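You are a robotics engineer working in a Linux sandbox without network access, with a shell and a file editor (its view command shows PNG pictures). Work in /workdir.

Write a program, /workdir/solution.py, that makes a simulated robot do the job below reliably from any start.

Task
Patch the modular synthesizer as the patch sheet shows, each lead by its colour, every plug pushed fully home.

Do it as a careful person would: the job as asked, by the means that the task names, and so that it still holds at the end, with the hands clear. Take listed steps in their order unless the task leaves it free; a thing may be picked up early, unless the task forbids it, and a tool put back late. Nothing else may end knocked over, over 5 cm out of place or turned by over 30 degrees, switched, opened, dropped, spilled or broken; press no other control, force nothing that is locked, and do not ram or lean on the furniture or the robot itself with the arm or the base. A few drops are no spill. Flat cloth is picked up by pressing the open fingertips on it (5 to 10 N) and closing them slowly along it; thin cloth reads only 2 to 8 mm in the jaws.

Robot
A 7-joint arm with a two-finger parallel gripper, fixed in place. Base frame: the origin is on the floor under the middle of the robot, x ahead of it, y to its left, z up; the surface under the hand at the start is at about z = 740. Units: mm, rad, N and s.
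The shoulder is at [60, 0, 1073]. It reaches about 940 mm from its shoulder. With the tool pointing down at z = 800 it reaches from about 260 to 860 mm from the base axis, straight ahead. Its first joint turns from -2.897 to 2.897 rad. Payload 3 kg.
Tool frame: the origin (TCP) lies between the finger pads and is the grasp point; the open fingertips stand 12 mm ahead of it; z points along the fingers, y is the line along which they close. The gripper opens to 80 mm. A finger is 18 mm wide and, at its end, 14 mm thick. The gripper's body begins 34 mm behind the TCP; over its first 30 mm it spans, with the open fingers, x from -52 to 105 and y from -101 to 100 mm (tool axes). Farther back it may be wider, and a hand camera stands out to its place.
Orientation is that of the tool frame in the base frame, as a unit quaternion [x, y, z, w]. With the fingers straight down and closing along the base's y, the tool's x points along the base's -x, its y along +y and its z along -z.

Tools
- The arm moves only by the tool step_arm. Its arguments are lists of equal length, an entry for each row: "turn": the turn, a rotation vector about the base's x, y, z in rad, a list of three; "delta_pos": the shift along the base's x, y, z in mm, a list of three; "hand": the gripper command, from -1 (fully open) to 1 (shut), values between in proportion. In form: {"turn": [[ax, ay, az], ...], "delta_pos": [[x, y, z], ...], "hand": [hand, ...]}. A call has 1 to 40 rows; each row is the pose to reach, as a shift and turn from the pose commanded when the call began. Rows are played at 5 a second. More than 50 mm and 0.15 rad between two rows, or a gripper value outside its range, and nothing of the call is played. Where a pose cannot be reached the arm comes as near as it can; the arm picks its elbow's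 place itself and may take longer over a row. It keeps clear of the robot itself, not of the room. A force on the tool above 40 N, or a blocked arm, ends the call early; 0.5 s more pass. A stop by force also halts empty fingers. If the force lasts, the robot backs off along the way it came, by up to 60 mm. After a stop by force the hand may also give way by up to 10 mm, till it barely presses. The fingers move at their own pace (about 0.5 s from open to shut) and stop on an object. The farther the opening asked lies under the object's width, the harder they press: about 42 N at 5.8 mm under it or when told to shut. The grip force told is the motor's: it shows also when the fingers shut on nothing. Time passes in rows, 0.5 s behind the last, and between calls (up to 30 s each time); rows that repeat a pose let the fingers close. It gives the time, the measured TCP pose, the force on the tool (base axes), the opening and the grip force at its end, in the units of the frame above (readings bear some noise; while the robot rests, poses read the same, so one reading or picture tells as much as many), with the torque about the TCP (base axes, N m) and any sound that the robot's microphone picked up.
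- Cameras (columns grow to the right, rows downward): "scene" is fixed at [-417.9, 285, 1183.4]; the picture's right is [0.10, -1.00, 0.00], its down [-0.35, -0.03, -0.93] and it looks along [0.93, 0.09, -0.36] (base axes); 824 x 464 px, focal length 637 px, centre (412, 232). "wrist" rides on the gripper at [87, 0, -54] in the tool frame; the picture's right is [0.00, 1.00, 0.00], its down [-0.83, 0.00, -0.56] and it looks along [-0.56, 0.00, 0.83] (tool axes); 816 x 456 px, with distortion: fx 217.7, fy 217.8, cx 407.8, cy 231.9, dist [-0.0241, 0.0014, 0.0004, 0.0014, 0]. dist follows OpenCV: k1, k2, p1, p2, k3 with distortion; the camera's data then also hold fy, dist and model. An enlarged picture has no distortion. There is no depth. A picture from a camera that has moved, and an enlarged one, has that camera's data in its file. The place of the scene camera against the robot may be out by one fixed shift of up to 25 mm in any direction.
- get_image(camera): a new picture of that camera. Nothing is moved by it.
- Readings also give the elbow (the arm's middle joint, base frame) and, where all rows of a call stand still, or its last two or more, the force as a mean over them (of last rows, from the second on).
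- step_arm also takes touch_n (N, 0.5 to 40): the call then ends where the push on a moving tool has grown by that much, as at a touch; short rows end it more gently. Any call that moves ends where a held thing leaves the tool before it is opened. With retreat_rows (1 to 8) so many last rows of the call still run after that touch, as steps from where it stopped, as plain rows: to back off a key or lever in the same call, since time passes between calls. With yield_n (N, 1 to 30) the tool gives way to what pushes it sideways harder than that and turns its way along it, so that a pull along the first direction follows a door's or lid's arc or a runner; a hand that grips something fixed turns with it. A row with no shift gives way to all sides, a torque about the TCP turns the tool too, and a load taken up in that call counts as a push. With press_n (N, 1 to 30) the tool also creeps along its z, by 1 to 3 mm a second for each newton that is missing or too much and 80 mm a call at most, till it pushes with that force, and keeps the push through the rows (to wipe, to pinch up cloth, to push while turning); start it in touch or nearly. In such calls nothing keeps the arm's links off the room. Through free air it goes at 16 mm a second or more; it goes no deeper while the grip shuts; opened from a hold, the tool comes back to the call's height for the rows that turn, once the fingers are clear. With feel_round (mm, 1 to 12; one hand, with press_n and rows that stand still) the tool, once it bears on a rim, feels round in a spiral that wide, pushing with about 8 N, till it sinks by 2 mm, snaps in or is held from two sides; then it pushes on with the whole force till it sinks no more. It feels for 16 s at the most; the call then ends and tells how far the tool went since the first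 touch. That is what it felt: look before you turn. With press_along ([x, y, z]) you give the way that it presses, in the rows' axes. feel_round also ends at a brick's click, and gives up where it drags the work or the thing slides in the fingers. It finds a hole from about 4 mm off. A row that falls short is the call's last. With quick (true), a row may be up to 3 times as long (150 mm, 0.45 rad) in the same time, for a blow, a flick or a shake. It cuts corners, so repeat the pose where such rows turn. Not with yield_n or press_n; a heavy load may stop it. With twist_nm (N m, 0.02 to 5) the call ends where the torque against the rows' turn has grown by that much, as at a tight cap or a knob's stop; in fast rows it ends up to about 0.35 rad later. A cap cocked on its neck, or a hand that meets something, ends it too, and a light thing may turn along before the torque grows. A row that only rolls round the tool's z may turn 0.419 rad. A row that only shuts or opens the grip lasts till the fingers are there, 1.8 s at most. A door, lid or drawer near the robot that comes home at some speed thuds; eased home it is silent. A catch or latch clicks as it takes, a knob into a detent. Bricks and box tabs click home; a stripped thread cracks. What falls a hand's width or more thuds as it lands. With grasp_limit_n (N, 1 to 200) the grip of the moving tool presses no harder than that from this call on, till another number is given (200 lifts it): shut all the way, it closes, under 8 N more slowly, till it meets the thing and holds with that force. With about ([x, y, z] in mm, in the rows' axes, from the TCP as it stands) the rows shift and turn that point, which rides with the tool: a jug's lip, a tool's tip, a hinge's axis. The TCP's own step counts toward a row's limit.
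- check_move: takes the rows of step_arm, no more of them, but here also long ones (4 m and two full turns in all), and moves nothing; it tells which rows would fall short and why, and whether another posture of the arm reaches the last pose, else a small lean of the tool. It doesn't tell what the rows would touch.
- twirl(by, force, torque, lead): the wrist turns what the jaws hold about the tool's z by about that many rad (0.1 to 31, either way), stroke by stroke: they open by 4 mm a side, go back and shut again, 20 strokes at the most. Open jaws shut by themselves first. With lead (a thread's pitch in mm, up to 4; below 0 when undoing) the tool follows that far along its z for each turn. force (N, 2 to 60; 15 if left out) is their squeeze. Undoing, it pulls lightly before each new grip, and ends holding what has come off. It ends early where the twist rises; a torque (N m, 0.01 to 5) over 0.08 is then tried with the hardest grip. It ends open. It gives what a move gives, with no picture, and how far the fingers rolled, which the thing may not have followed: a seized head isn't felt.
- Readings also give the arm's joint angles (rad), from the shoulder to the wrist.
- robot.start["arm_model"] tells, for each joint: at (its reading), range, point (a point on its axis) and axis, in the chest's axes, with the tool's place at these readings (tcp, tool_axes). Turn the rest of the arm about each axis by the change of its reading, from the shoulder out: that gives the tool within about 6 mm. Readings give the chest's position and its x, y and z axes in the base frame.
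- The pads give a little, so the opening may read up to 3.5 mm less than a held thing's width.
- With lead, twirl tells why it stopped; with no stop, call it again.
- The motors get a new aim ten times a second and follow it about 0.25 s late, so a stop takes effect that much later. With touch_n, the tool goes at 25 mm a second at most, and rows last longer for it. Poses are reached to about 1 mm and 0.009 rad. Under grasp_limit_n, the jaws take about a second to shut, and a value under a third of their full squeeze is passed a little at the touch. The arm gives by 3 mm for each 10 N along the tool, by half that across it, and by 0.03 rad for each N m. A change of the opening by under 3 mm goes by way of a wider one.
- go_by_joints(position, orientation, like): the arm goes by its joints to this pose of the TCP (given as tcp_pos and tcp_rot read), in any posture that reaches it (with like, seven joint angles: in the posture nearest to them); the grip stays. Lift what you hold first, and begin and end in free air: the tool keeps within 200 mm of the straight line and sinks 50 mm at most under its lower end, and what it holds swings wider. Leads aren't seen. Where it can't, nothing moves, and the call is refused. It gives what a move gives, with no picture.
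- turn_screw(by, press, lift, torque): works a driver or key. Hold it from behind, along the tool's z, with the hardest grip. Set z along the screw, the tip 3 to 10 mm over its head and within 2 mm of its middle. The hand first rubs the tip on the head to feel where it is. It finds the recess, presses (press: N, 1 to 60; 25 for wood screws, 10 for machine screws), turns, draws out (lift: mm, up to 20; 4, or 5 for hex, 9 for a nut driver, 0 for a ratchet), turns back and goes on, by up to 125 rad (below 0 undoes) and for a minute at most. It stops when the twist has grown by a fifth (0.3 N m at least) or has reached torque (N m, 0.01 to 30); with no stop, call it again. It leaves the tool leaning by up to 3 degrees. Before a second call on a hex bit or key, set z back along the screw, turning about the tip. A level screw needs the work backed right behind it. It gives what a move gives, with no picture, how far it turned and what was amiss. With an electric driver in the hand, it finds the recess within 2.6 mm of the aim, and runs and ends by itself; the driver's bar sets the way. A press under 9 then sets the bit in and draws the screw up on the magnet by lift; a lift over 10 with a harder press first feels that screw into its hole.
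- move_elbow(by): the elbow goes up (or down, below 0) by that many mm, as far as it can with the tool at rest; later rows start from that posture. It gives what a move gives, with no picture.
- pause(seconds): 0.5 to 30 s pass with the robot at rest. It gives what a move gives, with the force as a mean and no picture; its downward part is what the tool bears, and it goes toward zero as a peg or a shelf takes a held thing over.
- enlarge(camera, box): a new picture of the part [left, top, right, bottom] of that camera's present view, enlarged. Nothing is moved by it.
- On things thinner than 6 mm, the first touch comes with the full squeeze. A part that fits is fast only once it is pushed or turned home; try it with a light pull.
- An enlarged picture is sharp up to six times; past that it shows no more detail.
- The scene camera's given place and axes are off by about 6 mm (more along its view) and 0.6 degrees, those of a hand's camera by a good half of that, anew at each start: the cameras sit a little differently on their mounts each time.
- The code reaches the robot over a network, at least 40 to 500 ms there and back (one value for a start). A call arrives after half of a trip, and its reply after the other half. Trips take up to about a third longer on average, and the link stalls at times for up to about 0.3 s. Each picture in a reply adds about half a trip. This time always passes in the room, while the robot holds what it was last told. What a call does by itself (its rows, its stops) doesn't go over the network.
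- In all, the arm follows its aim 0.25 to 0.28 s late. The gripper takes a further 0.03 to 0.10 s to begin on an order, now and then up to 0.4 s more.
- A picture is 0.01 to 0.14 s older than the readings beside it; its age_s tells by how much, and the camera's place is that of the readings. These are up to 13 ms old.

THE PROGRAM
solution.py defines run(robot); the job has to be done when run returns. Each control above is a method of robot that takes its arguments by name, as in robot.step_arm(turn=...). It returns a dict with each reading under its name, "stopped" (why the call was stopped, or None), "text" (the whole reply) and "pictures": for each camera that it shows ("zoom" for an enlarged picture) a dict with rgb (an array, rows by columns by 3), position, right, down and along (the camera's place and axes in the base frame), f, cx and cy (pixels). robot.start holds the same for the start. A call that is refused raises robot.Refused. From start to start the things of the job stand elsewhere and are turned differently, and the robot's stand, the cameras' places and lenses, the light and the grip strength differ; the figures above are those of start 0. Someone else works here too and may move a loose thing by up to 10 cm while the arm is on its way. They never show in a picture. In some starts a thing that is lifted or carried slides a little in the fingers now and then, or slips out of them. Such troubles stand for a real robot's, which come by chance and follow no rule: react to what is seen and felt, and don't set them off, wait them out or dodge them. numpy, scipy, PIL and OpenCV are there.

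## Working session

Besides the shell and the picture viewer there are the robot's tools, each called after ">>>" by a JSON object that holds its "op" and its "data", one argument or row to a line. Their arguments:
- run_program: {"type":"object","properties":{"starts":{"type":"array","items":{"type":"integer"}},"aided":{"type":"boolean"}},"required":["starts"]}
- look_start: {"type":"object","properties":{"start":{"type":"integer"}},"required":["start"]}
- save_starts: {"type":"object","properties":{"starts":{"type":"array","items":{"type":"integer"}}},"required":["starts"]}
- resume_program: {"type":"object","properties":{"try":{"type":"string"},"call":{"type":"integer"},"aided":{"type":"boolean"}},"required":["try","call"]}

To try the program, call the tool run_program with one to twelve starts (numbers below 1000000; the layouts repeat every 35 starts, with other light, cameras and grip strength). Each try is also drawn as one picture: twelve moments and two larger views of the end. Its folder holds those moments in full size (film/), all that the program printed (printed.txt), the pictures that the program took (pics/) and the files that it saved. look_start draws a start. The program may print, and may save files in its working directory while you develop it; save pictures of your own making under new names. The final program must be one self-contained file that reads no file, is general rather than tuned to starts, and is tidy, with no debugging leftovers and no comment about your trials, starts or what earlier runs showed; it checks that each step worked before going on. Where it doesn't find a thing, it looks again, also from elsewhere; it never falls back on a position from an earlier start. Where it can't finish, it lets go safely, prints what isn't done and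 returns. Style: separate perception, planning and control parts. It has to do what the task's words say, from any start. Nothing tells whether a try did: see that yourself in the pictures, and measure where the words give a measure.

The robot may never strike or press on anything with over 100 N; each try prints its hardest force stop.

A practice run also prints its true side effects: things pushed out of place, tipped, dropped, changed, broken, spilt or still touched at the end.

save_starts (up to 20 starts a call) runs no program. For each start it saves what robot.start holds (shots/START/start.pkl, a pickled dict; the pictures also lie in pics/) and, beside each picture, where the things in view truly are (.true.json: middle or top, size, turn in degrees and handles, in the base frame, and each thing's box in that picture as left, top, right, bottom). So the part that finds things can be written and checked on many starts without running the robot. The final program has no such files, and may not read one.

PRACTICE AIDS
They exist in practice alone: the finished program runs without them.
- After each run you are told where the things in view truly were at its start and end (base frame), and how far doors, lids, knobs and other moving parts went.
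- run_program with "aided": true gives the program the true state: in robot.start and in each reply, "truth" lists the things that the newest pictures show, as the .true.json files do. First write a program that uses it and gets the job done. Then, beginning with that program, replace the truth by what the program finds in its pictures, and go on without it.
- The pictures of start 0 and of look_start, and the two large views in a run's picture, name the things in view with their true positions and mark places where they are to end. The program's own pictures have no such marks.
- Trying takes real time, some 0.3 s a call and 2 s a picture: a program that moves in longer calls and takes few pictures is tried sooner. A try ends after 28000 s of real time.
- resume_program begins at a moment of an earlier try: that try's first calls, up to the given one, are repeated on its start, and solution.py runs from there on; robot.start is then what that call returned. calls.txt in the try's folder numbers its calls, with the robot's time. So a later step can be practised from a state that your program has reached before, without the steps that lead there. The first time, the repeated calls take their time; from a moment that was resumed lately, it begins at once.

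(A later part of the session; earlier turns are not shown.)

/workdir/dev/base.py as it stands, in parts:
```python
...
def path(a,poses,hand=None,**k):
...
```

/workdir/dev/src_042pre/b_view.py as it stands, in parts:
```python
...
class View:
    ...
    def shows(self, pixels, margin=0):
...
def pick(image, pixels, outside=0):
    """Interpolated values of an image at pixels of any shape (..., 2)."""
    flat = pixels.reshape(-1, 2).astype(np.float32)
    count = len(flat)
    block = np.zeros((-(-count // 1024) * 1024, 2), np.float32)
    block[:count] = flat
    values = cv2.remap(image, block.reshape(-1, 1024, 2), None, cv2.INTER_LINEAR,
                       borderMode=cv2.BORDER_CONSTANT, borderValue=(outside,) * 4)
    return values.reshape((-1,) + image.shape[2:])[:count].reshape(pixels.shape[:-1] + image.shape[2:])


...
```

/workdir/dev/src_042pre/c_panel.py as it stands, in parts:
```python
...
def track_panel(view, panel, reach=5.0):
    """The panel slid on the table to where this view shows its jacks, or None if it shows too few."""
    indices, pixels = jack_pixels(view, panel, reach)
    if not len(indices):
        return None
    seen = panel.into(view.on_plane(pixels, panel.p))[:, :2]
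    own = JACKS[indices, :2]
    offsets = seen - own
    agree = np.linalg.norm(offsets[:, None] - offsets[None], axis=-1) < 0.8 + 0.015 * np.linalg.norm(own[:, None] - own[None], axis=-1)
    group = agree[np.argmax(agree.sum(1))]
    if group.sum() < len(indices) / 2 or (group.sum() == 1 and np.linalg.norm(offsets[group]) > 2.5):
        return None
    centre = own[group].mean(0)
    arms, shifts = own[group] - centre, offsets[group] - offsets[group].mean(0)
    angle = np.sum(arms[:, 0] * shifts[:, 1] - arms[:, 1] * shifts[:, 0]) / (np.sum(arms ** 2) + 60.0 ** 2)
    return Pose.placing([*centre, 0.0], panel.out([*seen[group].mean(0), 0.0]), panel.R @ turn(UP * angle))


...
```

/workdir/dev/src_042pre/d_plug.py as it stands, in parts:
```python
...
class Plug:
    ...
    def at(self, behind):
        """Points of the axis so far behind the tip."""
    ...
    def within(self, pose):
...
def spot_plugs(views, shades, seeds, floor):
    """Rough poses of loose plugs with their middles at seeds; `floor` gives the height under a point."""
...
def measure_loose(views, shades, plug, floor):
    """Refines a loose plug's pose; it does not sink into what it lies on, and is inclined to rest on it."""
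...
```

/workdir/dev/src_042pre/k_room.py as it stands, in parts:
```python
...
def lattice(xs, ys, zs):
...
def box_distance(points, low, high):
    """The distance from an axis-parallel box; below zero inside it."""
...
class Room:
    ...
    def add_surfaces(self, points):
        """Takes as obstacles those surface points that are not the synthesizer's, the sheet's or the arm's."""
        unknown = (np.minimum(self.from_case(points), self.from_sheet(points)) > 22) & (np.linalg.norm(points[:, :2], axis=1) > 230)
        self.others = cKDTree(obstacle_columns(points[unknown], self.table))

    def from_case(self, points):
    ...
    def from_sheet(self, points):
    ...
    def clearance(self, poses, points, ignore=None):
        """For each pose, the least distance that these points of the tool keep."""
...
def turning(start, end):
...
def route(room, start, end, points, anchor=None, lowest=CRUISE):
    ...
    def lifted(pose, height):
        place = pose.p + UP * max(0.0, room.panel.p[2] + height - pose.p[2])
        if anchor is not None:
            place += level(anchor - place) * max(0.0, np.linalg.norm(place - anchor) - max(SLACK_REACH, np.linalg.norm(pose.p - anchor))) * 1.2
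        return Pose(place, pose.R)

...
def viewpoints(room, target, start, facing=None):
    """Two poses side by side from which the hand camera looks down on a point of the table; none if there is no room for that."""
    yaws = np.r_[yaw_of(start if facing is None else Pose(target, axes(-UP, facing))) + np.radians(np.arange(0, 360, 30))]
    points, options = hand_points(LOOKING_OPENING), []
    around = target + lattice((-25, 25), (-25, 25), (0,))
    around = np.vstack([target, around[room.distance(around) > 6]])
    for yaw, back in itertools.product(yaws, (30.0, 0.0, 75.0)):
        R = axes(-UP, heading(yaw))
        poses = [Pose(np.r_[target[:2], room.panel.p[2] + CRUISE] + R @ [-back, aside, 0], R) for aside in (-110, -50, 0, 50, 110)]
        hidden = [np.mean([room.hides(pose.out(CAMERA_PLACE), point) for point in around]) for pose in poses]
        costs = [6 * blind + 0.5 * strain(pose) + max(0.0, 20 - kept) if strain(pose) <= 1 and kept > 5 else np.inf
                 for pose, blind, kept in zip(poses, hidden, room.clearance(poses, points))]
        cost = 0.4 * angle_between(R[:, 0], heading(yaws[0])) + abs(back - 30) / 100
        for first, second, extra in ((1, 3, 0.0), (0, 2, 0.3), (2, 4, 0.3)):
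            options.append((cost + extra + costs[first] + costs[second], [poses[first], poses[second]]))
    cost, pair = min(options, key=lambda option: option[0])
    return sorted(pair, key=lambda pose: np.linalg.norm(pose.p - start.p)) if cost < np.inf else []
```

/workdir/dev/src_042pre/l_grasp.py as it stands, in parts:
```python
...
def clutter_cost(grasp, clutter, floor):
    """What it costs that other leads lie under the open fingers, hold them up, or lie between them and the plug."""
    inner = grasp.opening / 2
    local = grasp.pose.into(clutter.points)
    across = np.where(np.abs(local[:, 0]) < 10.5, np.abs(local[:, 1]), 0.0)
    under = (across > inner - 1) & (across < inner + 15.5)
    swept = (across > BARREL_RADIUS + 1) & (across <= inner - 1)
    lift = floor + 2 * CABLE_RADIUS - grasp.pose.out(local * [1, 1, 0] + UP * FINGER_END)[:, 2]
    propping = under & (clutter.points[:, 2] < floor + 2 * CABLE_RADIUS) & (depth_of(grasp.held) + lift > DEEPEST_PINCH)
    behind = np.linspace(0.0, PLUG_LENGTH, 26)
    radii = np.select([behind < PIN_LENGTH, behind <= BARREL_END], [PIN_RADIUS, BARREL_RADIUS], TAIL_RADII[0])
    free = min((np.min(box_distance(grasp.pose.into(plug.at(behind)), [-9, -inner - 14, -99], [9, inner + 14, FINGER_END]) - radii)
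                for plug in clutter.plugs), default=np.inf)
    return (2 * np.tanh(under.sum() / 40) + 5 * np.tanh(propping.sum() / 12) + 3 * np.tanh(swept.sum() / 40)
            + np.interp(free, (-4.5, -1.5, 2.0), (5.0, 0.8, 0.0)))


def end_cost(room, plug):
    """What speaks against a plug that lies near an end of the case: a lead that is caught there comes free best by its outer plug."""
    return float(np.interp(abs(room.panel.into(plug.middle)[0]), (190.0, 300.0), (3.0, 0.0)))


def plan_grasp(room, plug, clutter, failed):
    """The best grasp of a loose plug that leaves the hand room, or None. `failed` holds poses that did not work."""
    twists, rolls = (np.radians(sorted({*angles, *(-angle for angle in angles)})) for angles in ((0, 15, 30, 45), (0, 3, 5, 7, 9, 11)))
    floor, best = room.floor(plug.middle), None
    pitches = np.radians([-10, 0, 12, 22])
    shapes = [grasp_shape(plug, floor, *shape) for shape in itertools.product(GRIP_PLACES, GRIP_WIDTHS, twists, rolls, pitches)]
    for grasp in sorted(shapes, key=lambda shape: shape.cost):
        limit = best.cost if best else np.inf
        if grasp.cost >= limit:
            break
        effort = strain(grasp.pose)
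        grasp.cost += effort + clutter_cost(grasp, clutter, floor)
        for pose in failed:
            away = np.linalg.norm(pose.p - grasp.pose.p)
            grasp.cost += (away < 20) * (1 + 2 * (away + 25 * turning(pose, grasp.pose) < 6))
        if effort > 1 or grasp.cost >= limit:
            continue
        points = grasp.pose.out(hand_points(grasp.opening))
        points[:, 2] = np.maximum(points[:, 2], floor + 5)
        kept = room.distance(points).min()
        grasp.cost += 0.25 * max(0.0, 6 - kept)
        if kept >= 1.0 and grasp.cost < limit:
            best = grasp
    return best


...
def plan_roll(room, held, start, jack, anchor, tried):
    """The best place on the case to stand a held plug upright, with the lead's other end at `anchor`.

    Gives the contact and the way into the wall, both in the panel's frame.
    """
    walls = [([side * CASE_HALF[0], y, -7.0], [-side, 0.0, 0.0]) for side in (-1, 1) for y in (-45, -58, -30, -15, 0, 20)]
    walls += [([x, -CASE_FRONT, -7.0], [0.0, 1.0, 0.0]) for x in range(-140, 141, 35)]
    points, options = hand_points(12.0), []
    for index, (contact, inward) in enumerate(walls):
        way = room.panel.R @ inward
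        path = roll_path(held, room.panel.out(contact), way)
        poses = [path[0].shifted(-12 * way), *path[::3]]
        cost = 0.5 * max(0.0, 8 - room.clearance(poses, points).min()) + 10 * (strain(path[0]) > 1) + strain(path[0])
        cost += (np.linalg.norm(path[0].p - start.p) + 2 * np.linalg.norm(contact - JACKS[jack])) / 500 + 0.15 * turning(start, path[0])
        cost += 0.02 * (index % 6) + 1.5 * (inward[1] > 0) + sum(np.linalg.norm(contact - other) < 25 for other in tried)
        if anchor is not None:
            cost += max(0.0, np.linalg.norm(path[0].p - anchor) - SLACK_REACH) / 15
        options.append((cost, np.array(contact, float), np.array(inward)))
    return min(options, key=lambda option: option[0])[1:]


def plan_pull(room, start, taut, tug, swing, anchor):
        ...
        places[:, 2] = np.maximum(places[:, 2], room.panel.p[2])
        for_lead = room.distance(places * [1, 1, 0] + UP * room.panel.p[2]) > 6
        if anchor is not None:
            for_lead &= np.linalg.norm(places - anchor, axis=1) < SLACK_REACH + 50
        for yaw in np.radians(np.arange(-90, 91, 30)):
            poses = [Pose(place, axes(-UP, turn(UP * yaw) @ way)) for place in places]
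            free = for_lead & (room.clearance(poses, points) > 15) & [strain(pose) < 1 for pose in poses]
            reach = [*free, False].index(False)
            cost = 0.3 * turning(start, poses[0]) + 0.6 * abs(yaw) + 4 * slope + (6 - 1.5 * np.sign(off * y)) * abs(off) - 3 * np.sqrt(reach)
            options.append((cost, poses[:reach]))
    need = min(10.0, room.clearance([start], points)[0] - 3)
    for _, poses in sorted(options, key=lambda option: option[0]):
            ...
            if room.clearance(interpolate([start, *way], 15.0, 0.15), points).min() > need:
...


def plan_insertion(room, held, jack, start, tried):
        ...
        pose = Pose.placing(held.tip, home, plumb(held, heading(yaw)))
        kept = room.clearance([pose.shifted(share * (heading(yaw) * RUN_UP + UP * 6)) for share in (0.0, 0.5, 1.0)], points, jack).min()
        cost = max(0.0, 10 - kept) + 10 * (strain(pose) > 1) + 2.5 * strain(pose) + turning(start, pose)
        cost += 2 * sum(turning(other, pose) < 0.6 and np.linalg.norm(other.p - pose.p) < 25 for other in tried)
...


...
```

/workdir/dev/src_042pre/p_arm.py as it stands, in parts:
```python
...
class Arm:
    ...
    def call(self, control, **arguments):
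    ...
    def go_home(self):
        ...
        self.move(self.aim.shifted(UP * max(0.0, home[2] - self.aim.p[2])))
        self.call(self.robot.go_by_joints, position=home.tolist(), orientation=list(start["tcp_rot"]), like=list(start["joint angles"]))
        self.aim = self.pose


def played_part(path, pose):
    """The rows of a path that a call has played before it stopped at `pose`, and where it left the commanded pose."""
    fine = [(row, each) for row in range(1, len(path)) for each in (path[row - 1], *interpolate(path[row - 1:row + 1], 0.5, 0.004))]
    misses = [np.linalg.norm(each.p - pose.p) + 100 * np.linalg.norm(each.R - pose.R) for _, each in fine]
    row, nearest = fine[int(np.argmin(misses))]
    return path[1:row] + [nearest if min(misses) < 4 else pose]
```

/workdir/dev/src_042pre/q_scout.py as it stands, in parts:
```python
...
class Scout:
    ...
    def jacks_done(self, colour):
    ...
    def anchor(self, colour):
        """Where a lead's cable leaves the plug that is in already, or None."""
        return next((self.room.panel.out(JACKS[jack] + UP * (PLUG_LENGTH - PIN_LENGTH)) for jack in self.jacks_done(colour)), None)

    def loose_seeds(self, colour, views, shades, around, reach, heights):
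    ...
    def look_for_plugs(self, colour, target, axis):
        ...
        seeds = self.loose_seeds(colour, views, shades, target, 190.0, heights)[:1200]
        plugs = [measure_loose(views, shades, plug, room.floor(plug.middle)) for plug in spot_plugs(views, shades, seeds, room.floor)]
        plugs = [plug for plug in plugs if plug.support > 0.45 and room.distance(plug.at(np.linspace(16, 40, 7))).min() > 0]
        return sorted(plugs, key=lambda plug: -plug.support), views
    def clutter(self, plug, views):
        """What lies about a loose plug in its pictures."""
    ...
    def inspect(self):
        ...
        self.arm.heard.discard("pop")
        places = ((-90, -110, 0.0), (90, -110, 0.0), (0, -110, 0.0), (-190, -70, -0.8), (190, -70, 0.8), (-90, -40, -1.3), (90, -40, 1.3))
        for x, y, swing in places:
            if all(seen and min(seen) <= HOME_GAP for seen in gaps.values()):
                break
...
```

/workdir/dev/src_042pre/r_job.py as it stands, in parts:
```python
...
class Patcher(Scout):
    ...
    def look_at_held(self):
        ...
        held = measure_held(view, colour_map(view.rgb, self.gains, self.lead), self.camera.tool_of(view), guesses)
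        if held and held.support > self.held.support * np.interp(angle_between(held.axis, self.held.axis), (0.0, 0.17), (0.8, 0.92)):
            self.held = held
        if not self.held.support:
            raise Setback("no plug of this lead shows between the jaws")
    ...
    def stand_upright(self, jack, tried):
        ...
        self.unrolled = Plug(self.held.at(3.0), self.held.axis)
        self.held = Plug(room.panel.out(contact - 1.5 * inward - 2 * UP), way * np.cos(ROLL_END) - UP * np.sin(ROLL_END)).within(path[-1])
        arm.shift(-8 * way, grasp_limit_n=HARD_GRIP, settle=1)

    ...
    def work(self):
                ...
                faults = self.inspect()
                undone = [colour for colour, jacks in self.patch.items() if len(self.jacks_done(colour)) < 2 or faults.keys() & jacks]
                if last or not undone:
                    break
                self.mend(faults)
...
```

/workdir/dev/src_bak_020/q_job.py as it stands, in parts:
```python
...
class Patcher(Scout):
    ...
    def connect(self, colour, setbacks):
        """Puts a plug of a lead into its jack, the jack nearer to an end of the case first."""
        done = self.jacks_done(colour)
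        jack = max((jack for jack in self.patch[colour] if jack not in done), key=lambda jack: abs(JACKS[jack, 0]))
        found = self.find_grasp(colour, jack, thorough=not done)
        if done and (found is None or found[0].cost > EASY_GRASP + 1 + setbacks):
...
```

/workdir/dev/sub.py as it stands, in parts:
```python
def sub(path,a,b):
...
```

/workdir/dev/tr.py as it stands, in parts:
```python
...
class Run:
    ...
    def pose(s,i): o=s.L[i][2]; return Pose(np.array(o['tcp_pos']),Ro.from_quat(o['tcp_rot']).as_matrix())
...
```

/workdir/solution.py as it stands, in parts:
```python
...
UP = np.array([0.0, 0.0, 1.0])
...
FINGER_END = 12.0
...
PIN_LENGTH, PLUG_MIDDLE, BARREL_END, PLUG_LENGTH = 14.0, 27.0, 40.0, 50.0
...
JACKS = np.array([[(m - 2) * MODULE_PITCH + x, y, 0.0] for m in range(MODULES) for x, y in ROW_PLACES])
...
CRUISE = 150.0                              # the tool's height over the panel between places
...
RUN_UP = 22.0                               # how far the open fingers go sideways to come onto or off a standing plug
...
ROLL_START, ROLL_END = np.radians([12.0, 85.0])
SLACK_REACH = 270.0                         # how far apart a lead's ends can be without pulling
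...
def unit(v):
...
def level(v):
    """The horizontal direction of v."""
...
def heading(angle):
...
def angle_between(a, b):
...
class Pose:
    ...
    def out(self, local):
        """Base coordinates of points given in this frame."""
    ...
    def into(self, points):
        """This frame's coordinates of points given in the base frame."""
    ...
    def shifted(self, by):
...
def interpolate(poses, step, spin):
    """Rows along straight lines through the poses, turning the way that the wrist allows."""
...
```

```bash
cd /workdir; cat src/d_plug.py
```

```text
# ======================================================================================
# Perception: plugs
# ======================================================================================


@dataclass
class Plug:
    tip: np.ndarray
    axis: np.ndarray            # the way the pin points
    support: float = 0.0        # the share of its outline that the pictures show

    def at(self, behind):
        """Points of the axis so far behind the tip."""
        return self.tip - np.multiply.outer(behind, self.axis)

    @property
    def middle(self):
        return self.at(PLUG_MIDDLE)

    def out_of(self, pose):
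        return Plug(pose.out(self.tip), pose.R @ self.axis, self.support)

    def within(self, pose):
        return Plug(pose.into(self.tip), self.axis @ pose.R, self.support)


@dataclass
class Clutter:
    """What lies about a plug: points of leads, and other plugs."""
    points: np.ndarray
    plugs: list


def plug_outline(plug, eye):
    """The plug's outline seen from `eye`: points, points just outside them, and their part's name."""
    towards = eye - plug.middle
    near = unit(towards - plug.axis * (towards @ plug.axis))
    side = np.cross(plug.axis, near)
    distance = towards @ near
    points, outside, parts = [], [], []

    def flank(part, behind, radius):
        lean = np.clip(radius / distance, -1, 1) * np.ones_like(behind)
        for sign in (-1, 1):
            out = np.outer(lean, near) + np.outer(sign * np.sqrt(1 - lean ** 2), side)
            points.append(plug.at(behind) + out * np.reshape(radius, (-1, 1)))
            outside.append(out)
            parts.extend([part] * len(behind))

    def rim(part, behind, radius, way, angles):
        centre = plug.at(behind)
        view = unit(eye - centre)
        tilt = way * view @ plug.axis
        bulge = -np.sign(tilt) * near
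        points.append(centre + radius * (np.outer(np.cos(angles), bulge) + np.outer(np.sin(angles), side)))
        ahead = unit(way * plug.axis - view * tilt)
        out = np.outer(np.cos(angles), ahead) + np.outer(abs(tilt) * np.sin(angles), side)
        outside.append(out / np.linalg.norm(out, axis=1, keepdims=True))
        parts.extend([part] * len(angles))

    def crease(behind, radius, angles):
        if unit(plug.at(behind) - eye) @ plug.axis > -0.05:
            seen = "crease"
        else:
            seen = "hidden"
        points.append(plug.at(behind) + radius * (np.outer(np.cos(angles), near) + np.outer(np.sin(angles), side)))
        outside.append(np.outer(np.cos(angles), plug.axis) + np.outer(0.6 * np.sin(angles), side))
        parts.extend([seen] * len(angles))

    flank("barrel", np.linspace(PIN_LENGTH + 1.5, BARREL_END - 1.5, 24), BARREL_RADIUS)
    flank("tail", np.linspace(BARREL_END + 3, PLUG_LENGTH - 1.5, 4), np.interp(np.linspace(3, 8.5, 4), (0, 10), TAIL_RADII))
    flank("pin", np.linspace(2.5, 9.0, 6), PIN_RADIUS)
    rim("front", PIN_LENGTH + 0.1, BARREL_RADIUS - 0.3, 1, np.radians([-58, -50, -42, -34, -27, 27, 34, 42, 50, 58]))
    rim("back", BARREL_END - 0.1, BARREL_RADIUS - 0.3, -1, np.radians([-62, -55, 55, 62]))
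    for behind, radius, _ in CREASES:
        crease(behind, radius, np.radians(np.linspace(-28, 28, 7)))
    return np.vstack(points), np.vstack(outside), np.array(parts)


def find_edges(view, shade, plug, reach):
    """Searches across the expected outline, by colour, or within a short reach by contrast.

    Gives the edges' pixels, the outline's normals there, and how clear each edge is.
    """
    points, outside, parts = plug_outline(plug, view.pose.p)
    pixels = view.project(points)
    normals = view.project(points + 0.1 * outside) - pixels
    normals /= np.linalg.norm(normals, axis=1, keepdims=True) + 1e-9
    scale = float(view.scale(plug.middle))
    span = max(reach * scale, 1.6)
    offsets = np.arange(-np.ceil(span * 2), np.ceil(span * 2) + 1) / 2
    line = pixels[:, None] + offsets[None, :, None] * normals[:, None]
    step = normals[:, None]
    metal, creased = parts == "pin", parts == "crease"
    wide = max(1.0, 0.4 * scale)
    fall = pick(shade, line - wide * step) - pick(shade, line + wide * step)
    if reach > 1.0:
        strength = np.where(metal[:, None], 0.0, fall) / 0.3
    else:
        image = view.rgb.astype(np.float32)
        strength = np.linalg.norm(pick(image, line + 0.8 * step) - pick(image, line - 0.8 * step), axis=-1)
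        coloured = pick(shade, pixels - max(2.0, 1.2 * scale) * normals) - pick(shade, pixels + max(2.0, 1.2 * scale) * normals)
        strength *= ((metal | (coloured > 0.3)) / np.clip(0.14 * pick(image, line).mean((1, 2)), 6.0, 14.0))[:, None]
    if creased.any():
        across = max(1.2, 0.55 * scale) * step[creased]
        before, at, after = (np.log(pick(view.rgb, line[creased] + k * across).max(-1) + 8.0) for k in (-1, 0, 1))
        strength[creased] = ((before + after) / 2 - at) / 0.03
    strength = ndimage.gaussian_filter1d(strength, 1.0, axis=1) * (1 - 0.4 * (offsets / offsets[-1]) ** 2)
    best = np.clip(strength.argmax(1), 1, len(offsets) - 2)
    rows = np.arange(len(best))
    left, peak, right = (strength[rows, best + k] for k in (-1, 0, 1))
    shift = offsets[best] + 0.25 * (left - right) / np.minimum(left - 2 * peak + right, -1e-6)
    clear = (peak > 1) & (peak >= left) & (peak >= right) & view.shows(pixels, span + 2)
    return pixels + np.where(clear, shift, 0.0)[:, None] * normals, normals, clear & (parts != "hidden")


def fit_plug(views, shades, plug, prior, reaches=(4.0, 2.5, 1.5, 0.7, 0.4)):
    """Fits the plug's outline to the pictures; `prior` gives further residuals of a pose."""
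    for reach in reaches:
        edges = [find_edges(view, shade, plug, reach) for view, shade in zip(views, shades)]
        across = axes(plug.axis, np.roll(plug.axis, 1) + [0.3, -0.2, 0.1])[:, :2]
        start = plug

        def moved(x):
            axis = unit(start.axis + across @ x[3:] / 20)
            return Plug(start.middle + x[:3] + axis * PLUG_MIDDLE, axis)

        def misses(trial):
            return np.concatenate([((view.project(plug_outline(trial, view.pose.p)[0]) - pixels) * normals).sum(1)[clear]
                                   / view.scale(start.middle) for view, (pixels, normals, clear) in zip(views, edges)])

        fit = least_squares(lambda x: np.r_[misses(moved(x)), prior(moved(x)), 0.003 * x], np.zeros(5),
                            loss="soft_l1", f_scale=reach / 6, max_nfev=8)
        plug = moved(fit.x)
    showing = sum(np.sum(plug_outline(plug, view.pose.p)[2] != "hidden") for view in views)
    plug.support = float(np.sum(np.abs(misses(plug)) < 0.45) / showing)
    return plug



def plug_likeness(view, shade, middles, ways):
    """How well plugs with these middles and axes would explain a colour map: up to 1."""
    side = np.cross(ways, view.pose.p - middles)
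    side /= np.linalg.norm(side, axis=-1, keepdims=True) + 1e-9

    def coloured(along, across):
        places = np.array(list(itertools.product(along, across)), float)
        points = middles[:, None] + places[:, :1] * ways[:, None] + places[:, 1:] * side[:, None]
        return view.sample(shade, points).mean(1)

    barrel, tail = coloured((-11, -5, 5, 11), (-3.5, 0, 3.5)), coloured((-17, -21, -26), (0,))
    beside = 0.7 * coloured((-9, 0, 9), (-8, 8)) + 0.3 * coloured((-22,), (-6.5, 6.5))
    return barrel * (0.65 + 0.35 * tail) - 0.8 * beside - 0.6 * coloured((19, 24), (0,))


def best_two(values):
    """The second best of what several views say, so that two agree and the rest may be blind."""
    return np.sort(values, axis=0)[-min(2, len(values))]


def colour_seeds(views, shades, table, around, reach, heights):
    """Points near `around` where two views show a spot of colour as wide as a plug, the fullest first."""
    seeds, fullness = [], []
    for height in heights:
        grid = plane_grid(flat_pose(around[0], around[1], table + height, 0.0), reach, reach, 2.0)
        plans = [view.sample(shade, grid) for view, shade in zip(views, shades)]
        full = best_two([cv2.GaussianBlur(plan, (0, 0), 1.5) - 0.6 * cv2.GaussianBlur(plan, (0, 0), 6.0) for plan in plans])
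        seeds.append(grid[full > 0.33])
        fullness.append(full[full > 0.33])
    return np.vstack(seeds)[np.argsort(-np.concatenate(fullness))]


def spot_plugs(views, shades, seeds, floor):
    """Rough poses of loose plugs with their middles at seeds; `floor` gives the height under a point."""
    ways = np.array([heading(yaw) * np.cos(dip) - UP * np.sin(dip)
                     for dip in np.radians([-30, -15, 0, 15, 30, 50, 72]) for yaw in np.radians(np.arange(0, 360, 12))])
    above = np.repeat([seed[2] - floor(seed) for seed in seeds], len(ways))
    middles, ways = np.repeat(seeds, len(ways), axis=0), np.tile(ways, (len(seeds), 1))
    hovering = above + np.minimum(25 * ways[:, 2], -16 * ways[:, 2]) - 5.5
    middles, ways, hovering = middles[hovering > -7], ways[hovering > -7], hovering[hovering > -7]
    if not len(middles):
        return []
    scores = best_two([plug_likeness(view, shade, middles, ways) for view, shade in zip(views, shades)])
    scores -= 0.1 * np.abs(ways[:, 2]) + np.clip(hovering / 100, 0, 0.15)
    pixels = [view.project(middles) for view in views]
    plugs = []
    while scores.max() > 0.45 and len(plugs) < 4:
        best = scores.argmax()
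        plugs.append(Plug(middles[best] + ways[best] * PLUG_MIDDLE, ways[best]))
        for view, seen in zip(views, pixels):
            line = view.project(plugs[-1].at(np.linspace(10, 48, 12)))
            scores[cKDTree(line).query(seen)[0] < 6 * view.scale(middles[best])] = 0
    return plugs


def measure_loose(views, shades, plug, floor):
    """Refines a loose plug's pose; it does not sink into what it lies on, and is inclined to rest on it."""
    def resting(trial):
        above = trial.at(np.array([PIN_LENGTH, BARREL_END]))[:, 2] - floor - BARREL_RADIUS
        return np.r_[10 * np.minimum(above, 0.0), 0.7 * np.tanh(above / 1.5)]

    return fit_plug(views, shades, plug, resting)


def lead_points(views, shades, table, around, reach, heights, step):
    """Points near `around` where two views show a lead."""
    grids = np.array([plane_grid(flat_pose(around[0], around[1], table + height, 0.0), reach, reach, step) for height in heights])
    return grids[best_two([view.sample(shade, grids) for view, shade in zip(views, shades)]) > 0.5]


def without(view, shade, plug):
    """A colour map with this plug rubbed out."""
    points, outside, _ = plug_outline(plug, view.pose.p)
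    return cv2.fillConvexPoly(shade.copy(), cv2.convexHull(view.project(points + 1.2 * outside).round().astype(np.int32)), 0.0)


def seated_gap(view, shade, mouth):
    """How far the barrel of a plug in the jack at `mouth` is from the panel, by its foot and shoulder; None if no such plug shows."""
    facing, gaps, steps = axes(UP, level(view.pose.p - mouth)), np.arange(-3.0, PIN_LENGTH, 0.25), np.arange(0.0, 4.0, 0.25)

    def coloured(ahead, asides, heights):
        return view.sample(shade, mouth + lattice((ahead,), asides, heights) @ facing.T + gaps[:, None, None] * UP).mean(1)

    face, flanks = (BARREL_RADIUS - 0.7, (-2.0, 0.0, 2.0)), (-3.4, (-4.3, 4.3))
    foot = coloured(*face, SEEN_FOOT + steps) - coloured(*face, SEEN_FOOT - steps)
    shoulder = coloured(*flanks, SEEN_SHOULDER - steps) - coloured(*flanks, SEEN_SHOULDER + steps)
    body = coloured(*face, 2 + 5 * steps) - np.minimum(*(coloured(0.0, (aside,), 2 + 5 * steps) for aside in (-8.5, 8.5)))
    best = int(np.argmax(foot + 1.5 * shoulder + body))
    return float(gaps[best]) if max(foot[best], shoulder[best]) > 0.55 and body[best] > 0.6 else None


def spot_held(view, shade, tool, guess):
    """The rough pose of the plug between the jaws, in the tool frame, from where its colour ends and from its creases."""
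    eye, aside = tool.into(view.pose.p) * [1, 0, 1], np.arange(-10.0, 10.1, 0.25)
    sights = np.arange(-30.0, 42.0, 0.1) / 110 + np.radians(45)

    def rays(angles):
        return np.stack([-np.sin(angles), 0 * angles, np.cos(angles)], -1)

    def sight_of(points):
        return np.arctan2(eye[0] - points[:, 0], points[:, 2] - eye[2])

    strip = tool.out(eye + 110 * rays(sights)[:, None] + np.outer(aside, [0, 1, 0]))
    colour = view.sample(shade, strip)
    middle = max(aside[np.abs(aside) < 3], key=lambda y: colour.sum(0) @ np.interp(np.abs(aside - y), (4, 7, 9), (1, -1, 0)))
    core, wide = (np.abs(aside - middle) < half for half in (0.9, 4.0))
    line, full = colour[:, core].mean(1), ndimage.uniform_filter1d(colour[:, wide].mean(1), 81, origin=-40)
    starts = (np.roll(line, -8) - np.roll(line, 8)) * full
    front = 8 + np.argmax(ndimage.uniform_filter1d(starts, 17)[8:-8])
    if starts[front] < 0.4:
        return None
    light = ndimage.gaussian_filter1d(np.log(view.sample(view.rgb, strip[:, core]).max(-1) + 8.0).mean(1), 1.0)

    dips, ranges = (grid.ravel() for grid in np.meshgrid(np.radians(np.arange(-40, 125, 0.5)), np.arange(75.0, 140.0, 1.5)))
    ways, near = rays(dips - np.pi / 2), rays(dips - np.pi)
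    from_behind = ways @ rays(sights[front]) > 0
    edge = eye + ranges[:, None] * rays(sights[front]) + [0, middle, 0]
    tips = edge + PIN_LENGTH * ways - np.where(from_behind, BARREL_RADIUS - 0.5, PIN_RADIUS)[:, None] * near
    middles = tips - PLUG_MIDDLE * ways
    scores = plug_likeness(view, shade, tool.out(middles), ways @ tool.R.T)
    for behind, radius, width in CREASES:
        span = round(width / 0.1)
        valley = (np.roll(light, span) + np.roll(light, -span)) / 2 - light
        points = tips - behind * ways + radius * near
        visible = np.sum((points - eye) * ways, axis=1) > -5
        scores += visible * 0.35 * (np.tanh(np.interp(sight_of(points), sights, valley) / 0.1) - 0.3)
    scores -= 0.1 * np.min([box_distance(tips - behind * ways, [-9, -9, -10], [9, 9, FINGER_END]) for behind in (15, 27, 39)], axis=0).clip(0)
    surprise = 0.03 * np.linalg.norm(middles - guess.middle, axis=1) + 0.8 * np.linalg.norm(ways - guess.axis, axis=1)
    best = np.argmax(scores - np.where(from_behind, 0.4, 1.0) * surprise)
    return Plug(tips[best], ways[best])


def fit_held(view, shade, tool, rough):
    """Refines the pose of the plug between the jaws. One that lies across the fingers shows too little to be moved far."""
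    shifting, tilting = (0.4, 4.0) if rough.axis[2] < 0.7 else (0.02, 0.6)

    def between_jaws(trial):
        held = trial.within(tool)
        return np.r_[30 * held.axis[1], shifting * (held.middle - rough.middle), tilting * (held.axis - rough.axis)]

    return fit_plug([view], [shade], rough.out_of(tool), between_jaws, (1.2, 0.9, 0.7, 0.5, 0.4)).within(tool)


def measure_held(view, shade, tool, guesses):
    """The plug between the jaws, in the tool frame, or None if the picture shows none there.

    The guesses are tried in their order till one leads to a clear fit.
    """
    options = []
    for rank, guess in enumerate(guesses):
        spotted = spot_held(view, shade, tool, guess)
        options += [(fit_held(view, shade, tool, rough), rank) for rough in (spotted, guess) if rough]
        if spotted and spotted.axis[2] < 0.7 and not rank:
            options.append((Plug(spotted.tip, spotted.axis, 0.47), rank))
        best, _ = max(options, key=lambda option: option[0].support - 0.05 * option[1])
        if best.support > 0.7:
            break
    return best if best.support > 0.4 else None
```

```bash
cd /workdir; cat > /tmp/ed.py <<'E'
import sys; sys.path.insert(0,'dev')
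from sub import sub
sub('src/b_view.py',"block = np.zeros((-(-count // 1024) * 1024, 2), np.float32)","block = np.zeros(((count // 1024 + 1) * 1024, 2), np.float32)")
sub('src/c_panel.py',"""    agree = np.linalg.norm(offsets[:, None] - offsets[None], axis=-1) < 0.8 + 0.015 * np.linalg.norm(own[:, None] - own[None], axis=-1)
""","""    apart = np.linalg.norm(own[:, None] - own[None], axis=-1)
    agree = np.linalg.norm(offsets[:, None] - offsets[None], axis=-1) < 0.8 + 0.015 * apart
""")
sub('src/d_plug.py',"""        if unit(plug.at(behind) - eye) @ plug.axis > -0.05:
            seen = "crease"
        else:
            seen = "hidden"
""","""        seen = "crease" if unit(plug.at(behind) - eye) @ plug.axis > -0.05 else "hidden"
""")
sub('src/d_plug.py','''    """How far the barrel of a plug in the jack at `mouth` is from the panel, by its foot and shoulder; None if no such plug shows."""''',
'''    """How far the barrel of a plug in the jack at `mouth` stands off the panel; None if no such plug shows."""''')
sub('src/d_plug.py',"""    scores -= 0.1 * np.min([box_distance(tips - behind * ways, [-9, -9, -10], [9, 9, FINGER_END]) for behind in (15, 27, 39)], axis=0).clip(0)
""","""    off_pads = [box_distance(tips - behind * ways, [-9, -9, -10], [9, 9, FINGER_END]) for behind in (15, 27, 39)]
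    scores -= 0.1 * np.min(off_pads, axis=0).clip(0)
""")
sub('src/k_room.py',"""        unknown = (np.minimum(self.from_case(points), self.from_sheet(points)) > 22) & (np.linalg.norm(points[:, :2], axis=1) > 230)
""","""        from_known = np.minimum(self.from_case(points), self.from_sheet(points))
        unknown = (from_known > 22) & (np.linalg.norm(points[:, :2], axis=1) > 230)
""")
sub('src/k_room.py',"""            place += level(anchor - place) * max(0.0, np.linalg.norm(place - anchor) - max(SLACK_REACH, np.linalg.norm(pose.p - anchor))) * 1.2
""","""            allowed = max(SLACK_REACH, np.linalg.norm(pose.p - anchor))
            place += level(anchor - place) * max(0.0, np.linalg.norm(place - anchor) - allowed) * 1.2
""")
sub('src/k_room.py',"""        poses = [Pose(np.r_[target[:2], room.panel.p[2] + CRUISE] + R @ [-back, aside, 0], R) for aside in (-110, -50, 0, 50, 110)]
""","""        poses = [Pose(over + R @ [-back, aside, 0], R) for aside in (-110, -50, 0, 50, 110)]
""")
sub('src/k_room.py',"""    around = target + lattice((-25, 25), (-25, 25), (0,))
""","""    over, around = np.r_[target[:2], room.panel.p[2] + CRUISE], target + lattice((-25, 25), (-25, 25), (0,))
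""")
sub('src/k_room.py','''    """Two poses side by side from which the hand camera looks down on a point of the table; none if there is no room for that."""''',
'''    """Two poses side by side from which the hand camera looks down on a point of the table; none if there is no room."""''')
sub('src/l_grasp.py',"""    free = min((np.min(box_distance(grasp.pose.into(plug.at(behind)), [-9, -inner - 14, -99], [9, inner + 14, FINGER_END]) - radii)
                for plug in clutter.plugs), default=np.inf)
""","""    fingers = [-9, -inner - 14, -99], [9, inner + 14, FINGER_END]
    free = min((np.min(box_distance(grasp.pose.into(plug.at(behind)), *fingers) - radii) for plug in clutter.plugs),
               default=np.inf)
""")
sub('src/l_grasp.py','''    """What speaks against a plug that lies near an end of the case: a lead that is caught there comes free best by its outer plug."""''',
'''    """What speaks against a plug near an end of the case: a lead that is caught there comes free best by its outer plug."""''')
sub('src/l_grasp.py',"""    twists, rolls = (np.radians(sorted({*angles, *(-angle for angle in angles)})) for angles in ((0, 15, 30, 45), (0, 3, 5, 7, 9, 11)))
    floor, best = room.floor(plug.middle), None
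    pitches = np.radians([-10, 0, 12, 22])
""","""    floor, best = room.floor(plug.middle), None
    twists, pitches = np.radians([-45, -30, -15, 0, 15, 30, 45]), np.radians([-10, 0, 12, 22])
    rolls = np.radians([-11, -9, -7, -5, -3, 0, 3, 5, 7, 9, 11])
""")
sub('src/l_grasp.py',"""        cost += (np.linalg.norm(path[0].p - start.p) + 2 * np.linalg.norm(contact - JACKS[jack])) / 500 + 0.15 * turning(start, path[0])
""","""        distance = np.linalg.norm(path[0].p - start.p) + 2 * np.linalg.norm(contact - JACKS[jack])
        cost += distance / 500 + 0.15 * turning(start, path[0])
""")
sub('src/l_grasp.py',"""            cost = 0.3 * turning(start, poses[0]) + 0.6 * abs(yaw) + 4 * slope + (6 - 1.5 * np.sign(off * y)) * abs(off) - 3 * np.sqrt(reach)
            options.append((cost, poses[:reach]))
""","""            cost = 0.3 * turning(start, poses[0]) + 0.6 * abs(yaw) + 4 * slope + (6 - 1.5 * np.sign(off * y)) * abs(off)
            options.append((cost - 3 * np.sqrt(reach), poses[:reach]))
""")
sub('src/l_grasp.py',"""        kept = room.clearance([pose.shifted(share * (heading(yaw) * RUN_UP + UP * 6)) for share in (0.0, 0.5, 1.0)], points, jack).min()
""","""        run_up = [pose.shifted(share * (heading(yaw) * RUN_UP + UP * 6)) for share in (0.0, 0.5, 1.0)]
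        kept = room.clearance(run_up, points, jack).min()
""")
sub('src/p_arm.py',"""        self.call(self.robot.go_by_joints, position=home.tolist(), orientation=list(start["tcp_rot"]), like=list(start["joint angles"]))
""","""        self.call(self.robot.go_by_joints, position=home.tolist(), orientation=list(start["tcp_rot"]),
                  like=list(start["joint angles"]))
""")
sub('src/p_arm.py',"""    fine = [(row, each) for row in range(1, len(path)) for each in (path[row - 1], *interpolate(path[row - 1:row + 1], 0.5, 0.004))]
""","""    fine = [(row, each) for row in range(1, len(path))
            for each in (path[row - 1], *interpolate(path[row - 1:row + 1], 0.5, 0.004))]
""")
sub('src/q_scout.py',"""        return next((self.room.panel.out(JACKS[jack] + UP * (PLUG_LENGTH - PIN_LENGTH)) for jack in self.jacks_done(colour)), None)
""","""        done = self.jacks_done(colour)
        return self.room.panel.out(JACKS[done[0]] + UP * (PLUG_LENGTH - PIN_LENGTH)) if done else None
""")
sub('src/q_scout.py',"""        plugs = [measure_loose(views, shades, plug, room.floor(plug.middle)) for plug in spot_plugs(views, shades, seeds, room.floor)]
""","""        spotted = spot_plugs(views, shades, seeds, room.floor)
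        plugs = [measure_loose(views, shades, plug, room.floor(plug.middle)) for plug in spotted]
""")
sub('src/q_scout.py',"""        places = ((-90, -110, 0.0), (90, -110, 0.0), (0, -110, 0.0), (-190, -70, -0.8), (190, -70, 0.8), (-90, -40, -1.3), (90, -40, 1.3))
""","""        places = ((-90, -110, 0.0), (90, -110, 0.0), (0, -110, 0.0),
                  (-190, -70, -0.8), (190, -70, 0.8), (-90, -40, -1.3), (90, -40, 1.3))
""")
sub('src/r_job.py',"""        if held and held.support > self.held.support * np.interp(angle_between(held.axis, self.held.axis), (0.0, 0.17), (0.8, 0.92)):
            self.held = held
""","""        if held:
            change = angle_between(held.axis, self.held.axis)
            if held.support > self.held.support * np.interp(change, (0.0, 0.17), (0.8, 0.92)):
                self.held = held
""")
sub('src/r_job.py',"""        self.held = Plug(room.panel.out(contact - 1.5 * inward - 2 * UP), way * np.cos(ROLL_END) - UP * np.sin(ROLL_END)).within(path[-1])
""","""        rolled = Plug(room.panel.out(contact - 1.5 * inward - 2 * UP), way * np.cos(ROLL_END) - UP * np.sin(ROLL_END))
        self.held = rolled.within(path[-1])
""")
sub('src/r_job.py',"""                undone = [colour for colour, jacks in self.patch.items() if len(self.jacks_done(colour)) < 2 or faults.keys() & jacks]
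""","""                undone = [colour for colour, jacks in self.patch.items()
                          if len(self.jacks_done(colour)) < 2 or faults.keys() & jacks]
""")
E
python3 /tmp/ed.py && dev/build.sh && python3 dev/unused.py; python3 -c "import solution"; awk 'length>130' solution.py | wc -l; python3 -m pyflakes solution.py 2>&1 | head; md5sum solution.py
```

```text
2051 lines; longest 130 ; >130: 0
0
python3.13: No module named pyflakes
85db158446e3aae11e45537a80c16100  solution.py
```

>>> {"op": "run_program", "data": {
  "starts": [200,207,214,221,228,236]
}}

```text
start 200: the program ran to its end; ended at 1019 s after 425 calls; force stops 1, the hardest at 40 N; side effects: none; picture: runs/042_start200/film.png
truly, at the start (base frame, mm): blue patch lead middle [142.0, 581.0, 742.0]; blue patch plug middle [56.0, 502.0, 745.0], turned -26.0 degrees; blue patch plug middle [97.0, 482.0, 745.0], turned -26.0 degrees; red patch lead middle [232.0, 538.0, 742.0]; red patch plug middle [146.0, 465.0, 745.0], turned -38.0 degrees; red patch plug middle [182.0, 437.0, 745.0], turned -38.0 degrees; green patch lead middle [255.0, 216.0, 742.0]; green patch plug middle [126.0, 361.0, 745.0], turned -141.0 degrees; green patch plug middle [384.0, 71.0, 745.0], turned -141.0 degrees; orange patch plug middle [492.0, 119.0, 745.0], turned -22.0 degrees; orange patch plug middle [534.0, 102.0, 745.0], turned -22.0 degrees; purple patch lead middle [768.0, 114.0, 742.0]; purple patch plug middle [656.0, 99.0, 745.0], turned -71.0 degrees; purple patch plug middle [671.0, 56.0, 745.0], turned -71.0 degrees; address label middle [72.0, 635.0, 815.0], turned -45.0 degrees; label feeder middle [91.0, 653.0, 777.0], turned -45.0 degrees
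truly, at the end (base frame, mm): blue patch lead middle [310.0, 466.0, 818.0]; blue patch plug middle [325.0, 383.0, 803.0], turned 6.0 degrees; blue patch plug middle [275.0, 426.0, 803.0], turned 34.0 degrees; red patch lead middle [292.0, 373.0, 819.0]; red patch plug middle [289.0, 340.0, 803.0], turned 177.0 degrees; red patch plug middle [375.0, 340.0, 803.0], turned 131.0 degrees; green patch lead middle [355.0, 362.0, 820.0]; green patch plug middle [282.0, 382.0, 803.0], turned -2.0 degrees; green patch plug middle [426.0, 298.0, 803.0], turned -122.0 degrees; orange patch lead middle [414.0, 312.0, 846.0]; orange patch plug middle [339.0, 298.0, 803.0], turned 131.0 degrees; orange patch plug middle [476.0, 255.0, 803.0], turned -121.0 degrees; purple patch lead middle [466.0, 285.0, 845.0]; purple patch plug middle [484.0, 212.0, 803.0], turned -51.0 degrees; purple patch plug middle [389.0, 255.0, 803.0], turned -85.0 degrees; modular synthesizer middle [381.0, 320.0, 768.0], turned -40.0 degrees
The patch is done.

start 207: the program ran to its end; ended at 1069 s after 455 calls; force stops 0; side effects: none; picture: runs/042_start207/film.png
truly, at the start (base frame, mm): blue patch lead middle [503.0, 248.0, 743.0]; blue patch plug middle [400.0, 294.0, 745.0], turned -103.0 degrees; blue patch plug middle [389.0, 249.0, 745.0], turned -98.0 degrees; red patch lead middle [544.0, 198.0, 743.0]; red patch plug middle [433.0, 188.0, 745.0], turned -73.0 degrees; red patch plug middle [442.0, 146.0, 745.0], turned -74.0 degrees; green patch lead middle [335.0, -34.0, 742.0]; green patch plug middle [326.0, 160.0, 745.0], turned 180.0 degrees; green patch plug middle [344.0, -228.0, 745.0], turned 180.0 degrees; orange patch lead middle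 [445.0, -304.0, 742.0]; orange patch plug middle [329.0, -297.0, 745.0], turned -64.0 degrees; orange patch plug middle [349.0, -338.0, 745.0], turned -64.0 degrees; purple patch lead middle [544.0, -508.0, 742.0]; purple patch plug middle [471.0, -421.0, 745.0], turned -128.0 degrees; purple patch plug middle [442.0, -457.0, 745.0], turned -129.0 degrees; modular synthesizer middle [507.0, -105.0, 768.0], turned -94.0 degrees
truly, at the end (base frame, mm): blue patch lead middle [526.0, 65.0, 821.0]; blue patch plug middle [525.0, -23.0, 803.0], turned -158.0 degrees; blue patch plug middle [530.0, 43.0, 803.0], turned -15.0 degrees; red patch lead middle [501.0, -2.0, 820.0]; red patch plug middle [470.0, -19.0, 803.0], turned 163.0 degrees; red patch plug middle [521.0, -89.0, 803.0], turned 118.0 degrees; green patch lead middle [462.0, -40.0, 839.0]; green patch plug middle [500.0, 11.0, 803.0], turned 140.0 degrees; green patch plug middle [516.0, -154.0, 803.0], turned 60.0 degrees; orange patch lead middle [467.0, -180.0, 830.0]; orange patch plug middle [465.0, -84.0, 803.0], turned 111.0 degrees; orange patch plug middle [511.0, -220.0, 803.0], turned 168.0 degrees; purple patch lead middle [524.0, -190.0, 834.0]; purple patch plug middle [460.0, -150.0, 803.0], turned 95.0 degrees; purple patch plug middle [480.0, -252.0, 803.0], turned -105.0 degrees; modular synthesizer middle [507.0, -105.0, 768.0], turned -94.0 degrees
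The orange lead: the plug is not as it was seen.
The patch is done.

start 214: the program ran to its end; ended at 1098 s after 426 calls; force stops 0; side effects: none; picture: runs/042_start214/film.png
truly, at the start (base frame, mm): blue patch lead middle [455.0, 688.0, 742.0]; blue patch plug middle [366.0, 653.0, 745.0], turned -73.0 degrees; blue patch plug middle [380.0, 609.0, 745.0], turned -73.0 degrees; red patch lead middle [438.0, 580.0, 742.0]; red patch plug middle [341.0, 523.0, 745.0], turned -48.0 degrees; red patch plug middle [371.0, 489.0, 745.0], turned -48.0 degrees; green patch lead middle [416.0, 328.0, 742.0]; green patch plug middle [288.0, 474.0, 745.0], turned -142.0 degrees; green patch plug middle [543.0, 182.0, 745.0], turned -142.0 degrees; orange patch lead middle [719.0, 149.0, 744.0]; orange patch plug middle [618.0, 97.0, 745.0], turned -52.0 degrees; orange patch plug middle [648.0, 63.0, 745.0], turned -52.0 degrees; purple patch lead middle [786.0, 170.0, 742.0]; purple patch plug middle [752.0, 68.0, 745.0], turned -3.0 degrees; purple patch plug middle [777.0, 56.0, 745.0], turned -14.0 degrees; modular synthesizer middle [571.0, 362.0, 768.0], turned -37.0 degrees
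truly, at the end (base frame, mm): blue patch lead middle [467.0, 422.0, 829.0]; blue patch plug middle [512.0, 421.0, 803.0], turned 45.0 degrees; blue patch plug middle [459.0, 461.0, 803.0], turned 67.0 degrees; red patch lead middle [485.0, 418.0, 825.0]; red patch plug middle [478.0, 376.0, 803.0], turned 153.0 degrees; red patch plug middle [564.0, 381.0, 803.0], turned 136.0 degrees; green patch lead middle [530.0, 354.0, 829.0]; green patch plug middle [469.0, 418.0, 803.0], turned -17.0 degrees; green patch plug middle [617.0, 342.0, 803.0], turned 84.0 degrees; orange patch lead middle [612.0, 362.0, 856.0]; orange patch plug middle [531.0, 337.0, 803.0], turned 152.0 degrees; orange patch plug middle [670.0, 302.0, 803.0], turned -136.0 degrees; purple patch lead middle [655.0, 330.0, 852.0]; purple patch plug middle [680.0, 259.0, 803.0], turned -29.0 degrees; purple patch plug middle [583.0, 297.0, 803.0], turned -99.0 degrees; modular synthesizer middle [571.0, 362.0, 768.0], turned -37.0 degrees
The patch is done.

start 221: the program ran to its end; ended at 1220 s after 466 calls; force stops 0; side effects: none; picture: runs/042_start221/film.png
truly, at the start (base frame, mm): blue patch lead middle [188.0, 631.0, 742.0]; blue patch plug middle [99.0, 556.0, 745.0], turned -26.0 degrees; blue patch plug middle [140.0, 535.0, 745.0], turned -26.0 degrees; red patch lead middle [343.0, 526.0, 742.0]; red patch plug middle [230.0, 517.0, 745.0], turned -74.0 degrees; red patch plug middle [242.0, 473.0, 745.0], turned -74.0 degrees; green patch lead middle [304.0, 271.0, 742.0]; green patch plug middle [164.0, 405.0, 745.0], turned -137.0 degrees; green patch plug middle [444.0, 136.0, 745.0], turned -137.0 degrees; orange patch lead middle [666.0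, 256.0, 742.0]; orange patch plug middle [604.0, 201.0, 745.0], turned -21.0 degrees; orange patch plug middle [647.0, 185.0, 745.0], turned -21.0 degrees; purple patch lead middle [780.0, 126.0, 742.0]; purple patch plug middle [670.0, 100.0, 745.0], turned -65.0 degrees; purple patch plug middle [689.0, 58.0, 745.0], turned -65.0 degrees; modular synthesizer middle [434.0, 357.0, 768.0], turned -44.0 degrees
truly, at the end (base frame, mm): blue patch lead middle [377.0, 502.0, 814.0]; blue patch plug middle [381.0, 423.0, 803.0], turned -34.0 degrees; blue patch plug middle [333.0, 468.0, 803.0], turned 49.0 degrees; red patch lead middle [426.0, 412.0, 830.0]; red patch plug middle [343.0, 382.0, 803.0], turned 53.0 degrees; red patch plug middle [429.0, 378.0, 803.0], turned 144.0 degrees; green patch lead middle [424.0, 425.0, 833.0]; green patch plug middle [339.0, 424.0, 803.0], turned -102.0 degrees; green patch plug middle [478.0, 332.0, 803.0], turned -122.0 degrees; orange patch lead middle [450.0, 282.0, 842.0]; orange patch plug middle [391.0, 337.0, 803.0], turned 21.0 degrees; orange patch plug middle [526.0, 287.0, 803.0], turned 117.0 degrees; purple patch lead middle [514.0, 317.0, 845.0]; purple patch plug middle [531.0, 243.0, 803.0], turned -53.0 degrees; purple patch plug middle [439.0, 292.0, 803.0], turned -123.0 degrees; modular synthesizer middle [434.0, 357.0, 768.0], turned -43.0 degrees
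The orange lead: the jaws did not get hold of the plug.
The patch is done.

start 228: the program ran to its end; ended at 73 s after 53 calls; force stops 0; side effects: none; picture: runs/042_start228/film.png
truly, at the start (base frame, mm): blue patch lead middle [262.0, 502.0, 742.0]; blue patch plug middle [167.0, 450.0, 745.0], turned -59.0 degrees; blue patch plug middle [190.0, 411.0, 745.0], turned -59.0 degrees; red patch lead middle [362.0, 448.0, 742.0]; red patch plug middle [249.0, 448.0, 746.0], turned -78.0 degrees; red patch plug middle [258.0, 403.0, 745.0], turned -78.0 degrees; green patch lead middle [400.0, 107.0, 742.0]; green patch plug middle [264.0, 245.0, 745.0], turned -138.0 degrees; green patch plug middle [536.0, -31.0, 745.0], turned -138.0 degrees; orange patch lead middle [794.0, 176.0, 742.0]; orange patch plug middle [687.0, 140.0, 745.0], turned -59.0 degrees; orange patch plug middle [710.0, 100.0, 745.0], turned -59.0 degrees; purple patch lead middle [709.0, 15.0, 742.0]; purple patch plug middle [630.0, -67.0, 745.0], turned -32.0 degrees; purple patch plug middle [669.0, -91.0, 745.0], turned -32.0 degrees; modular synthesizer middle [476.0, 273.0, 768.0], turned -38.0 degrees
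truly, at the end (base frame, mm): blue patch lead middle [262.0, 502.0, 742.0]; blue patch plug middle [167.0, 450.0, 745.0], turned -59.0 degrees; blue patch plug middle [190.0, 411.0, 745.0], turned -59.0 degrees; red patch lead middle [362.0, 448.0, 742.0]; red patch plug middle [249.0, 448.0, 746.0], turned -78.0 degrees; red patch plug middle [258.0, 403.0, 745.0], turned -78.0 degrees; green patch lead middle [400.0, 107.0, 742.0]; green patch plug middle [264.0, 245.0, 745.0], turned -138.0 degrees; green patch plug middle [536.0, -31.0, 745.0], turned -138.0 degrees; orange patch lead middle [794.0, 176.0, 742.0]; purple patch lead middle [709.0, 15.0, 742.0]; purple patch plug middle [630.0, -67.0, 745.0], turned -32.0 degrees; purple patch plug middle [669.0, -91.0, 745.0], turned -32.0 degrees; modular synthesizer middle [476.0, 273.0, 768.0], turned -38.0 degrees; patch sheet middle [672.0, 447.0, 873.0], turned -39.0 degrees; address label middle [178.0, 600.0, 815.0], turned -45.0 degrees
Not done: the synthesizer's jacks cannot be made out.

start 236: the program ran to its end; ended at 1011 s after 431 calls; force stops 0; side effects: none; picture: runs/042_start236/film.png
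truly, at the start (base frame, mm): blue patch lead middle [345.0, 527.0, 742.0]; blue patch plug middle [246.0, 472.0, 745.0], turned -49.0 degrees; blue patch plug middle [276.0, 437.0, 745.0], turned -50.0 degrees; red patch lead middle [393.0, 482.0, 742.0]; red patch plug middle [305.0, 412.0, 745.0], turned -41.0 degrees; red patch plug middle [339.0, 381.0, 745.0], turned -41.0 degrees; green patch lead middle [370.0, 176.0, 742.0]; green patch plug middle [246.0, 326.0, 745.0], turned -144.0 degrees; green patch plug middle [493.0, 26.0, 745.0], turned -144.0 degrees; orange patch lead middle [636.0, 72.0, 742.0]; orange patch plug middle [565.0, -16.0, 745.0], turned -27.0 degrees; orange patch plug middle [605.0, -37.0, 745.0], turned -28.0 degrees; purple patch lead middle [862.0, 127.0, 742.0]; purple patch plug middle [791.0, 39.0, 745.0], turned -27.0 degrees; purple patch plug middle [831.0, 18.0, 745.0], turned -27.0 degrees; modular synthesizer middle [532.0, 265.0, 768.0], turned -42.0 degrees
truly, at the end (base frame, mm): blue patch lead middle [476.0, 413.0, 842.0]; blue patch plug middle [479.0, 330.0, 803.0], turned -13.0 degrees; blue patch plug middle [430.0, 374.0, 803.0], turned 33.0 degrees; red patch lead middle [499.0, 338.0, 828.0]; red patch plug middle [442.0, 288.0, 803.0], turned 54.0 degrees; red patch plug middle [528.0, 285.0, 803.0], turned 148.0 degrees; green patch lead middle [463.0, 258.0, 824.0]; green patch plug middle [437.0, 330.0, 803.0], turned -94.0 degrees; green patch plug middle [577.0, 241.0, 803.0], turned 114.0 degrees; orange patch lead middle [537.0, 194.0, 830.0]; orange patch plug middle [490.0, 244.0, 803.0], turned -180.0 degrees; orange patch plug middle [625.0, 197.0, 803.0], turned -145.0 degrees; purple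 patch lead middle [620.0, 225.0, 846.0]; purple patch plug middle [632.0, 153.0, 803.0], turned -78.0 degrees; purple patch plug middle [539.0, 199.0, 803.0], turned -70.0 degrees; modular synthesizer middle [533.0, 265.0, 768.0], turned -42.0 degrees
The red lead: something is under the hand.
The red lead: something is under the hand.
The red lead: something is under the hand.
The patch is done.
```

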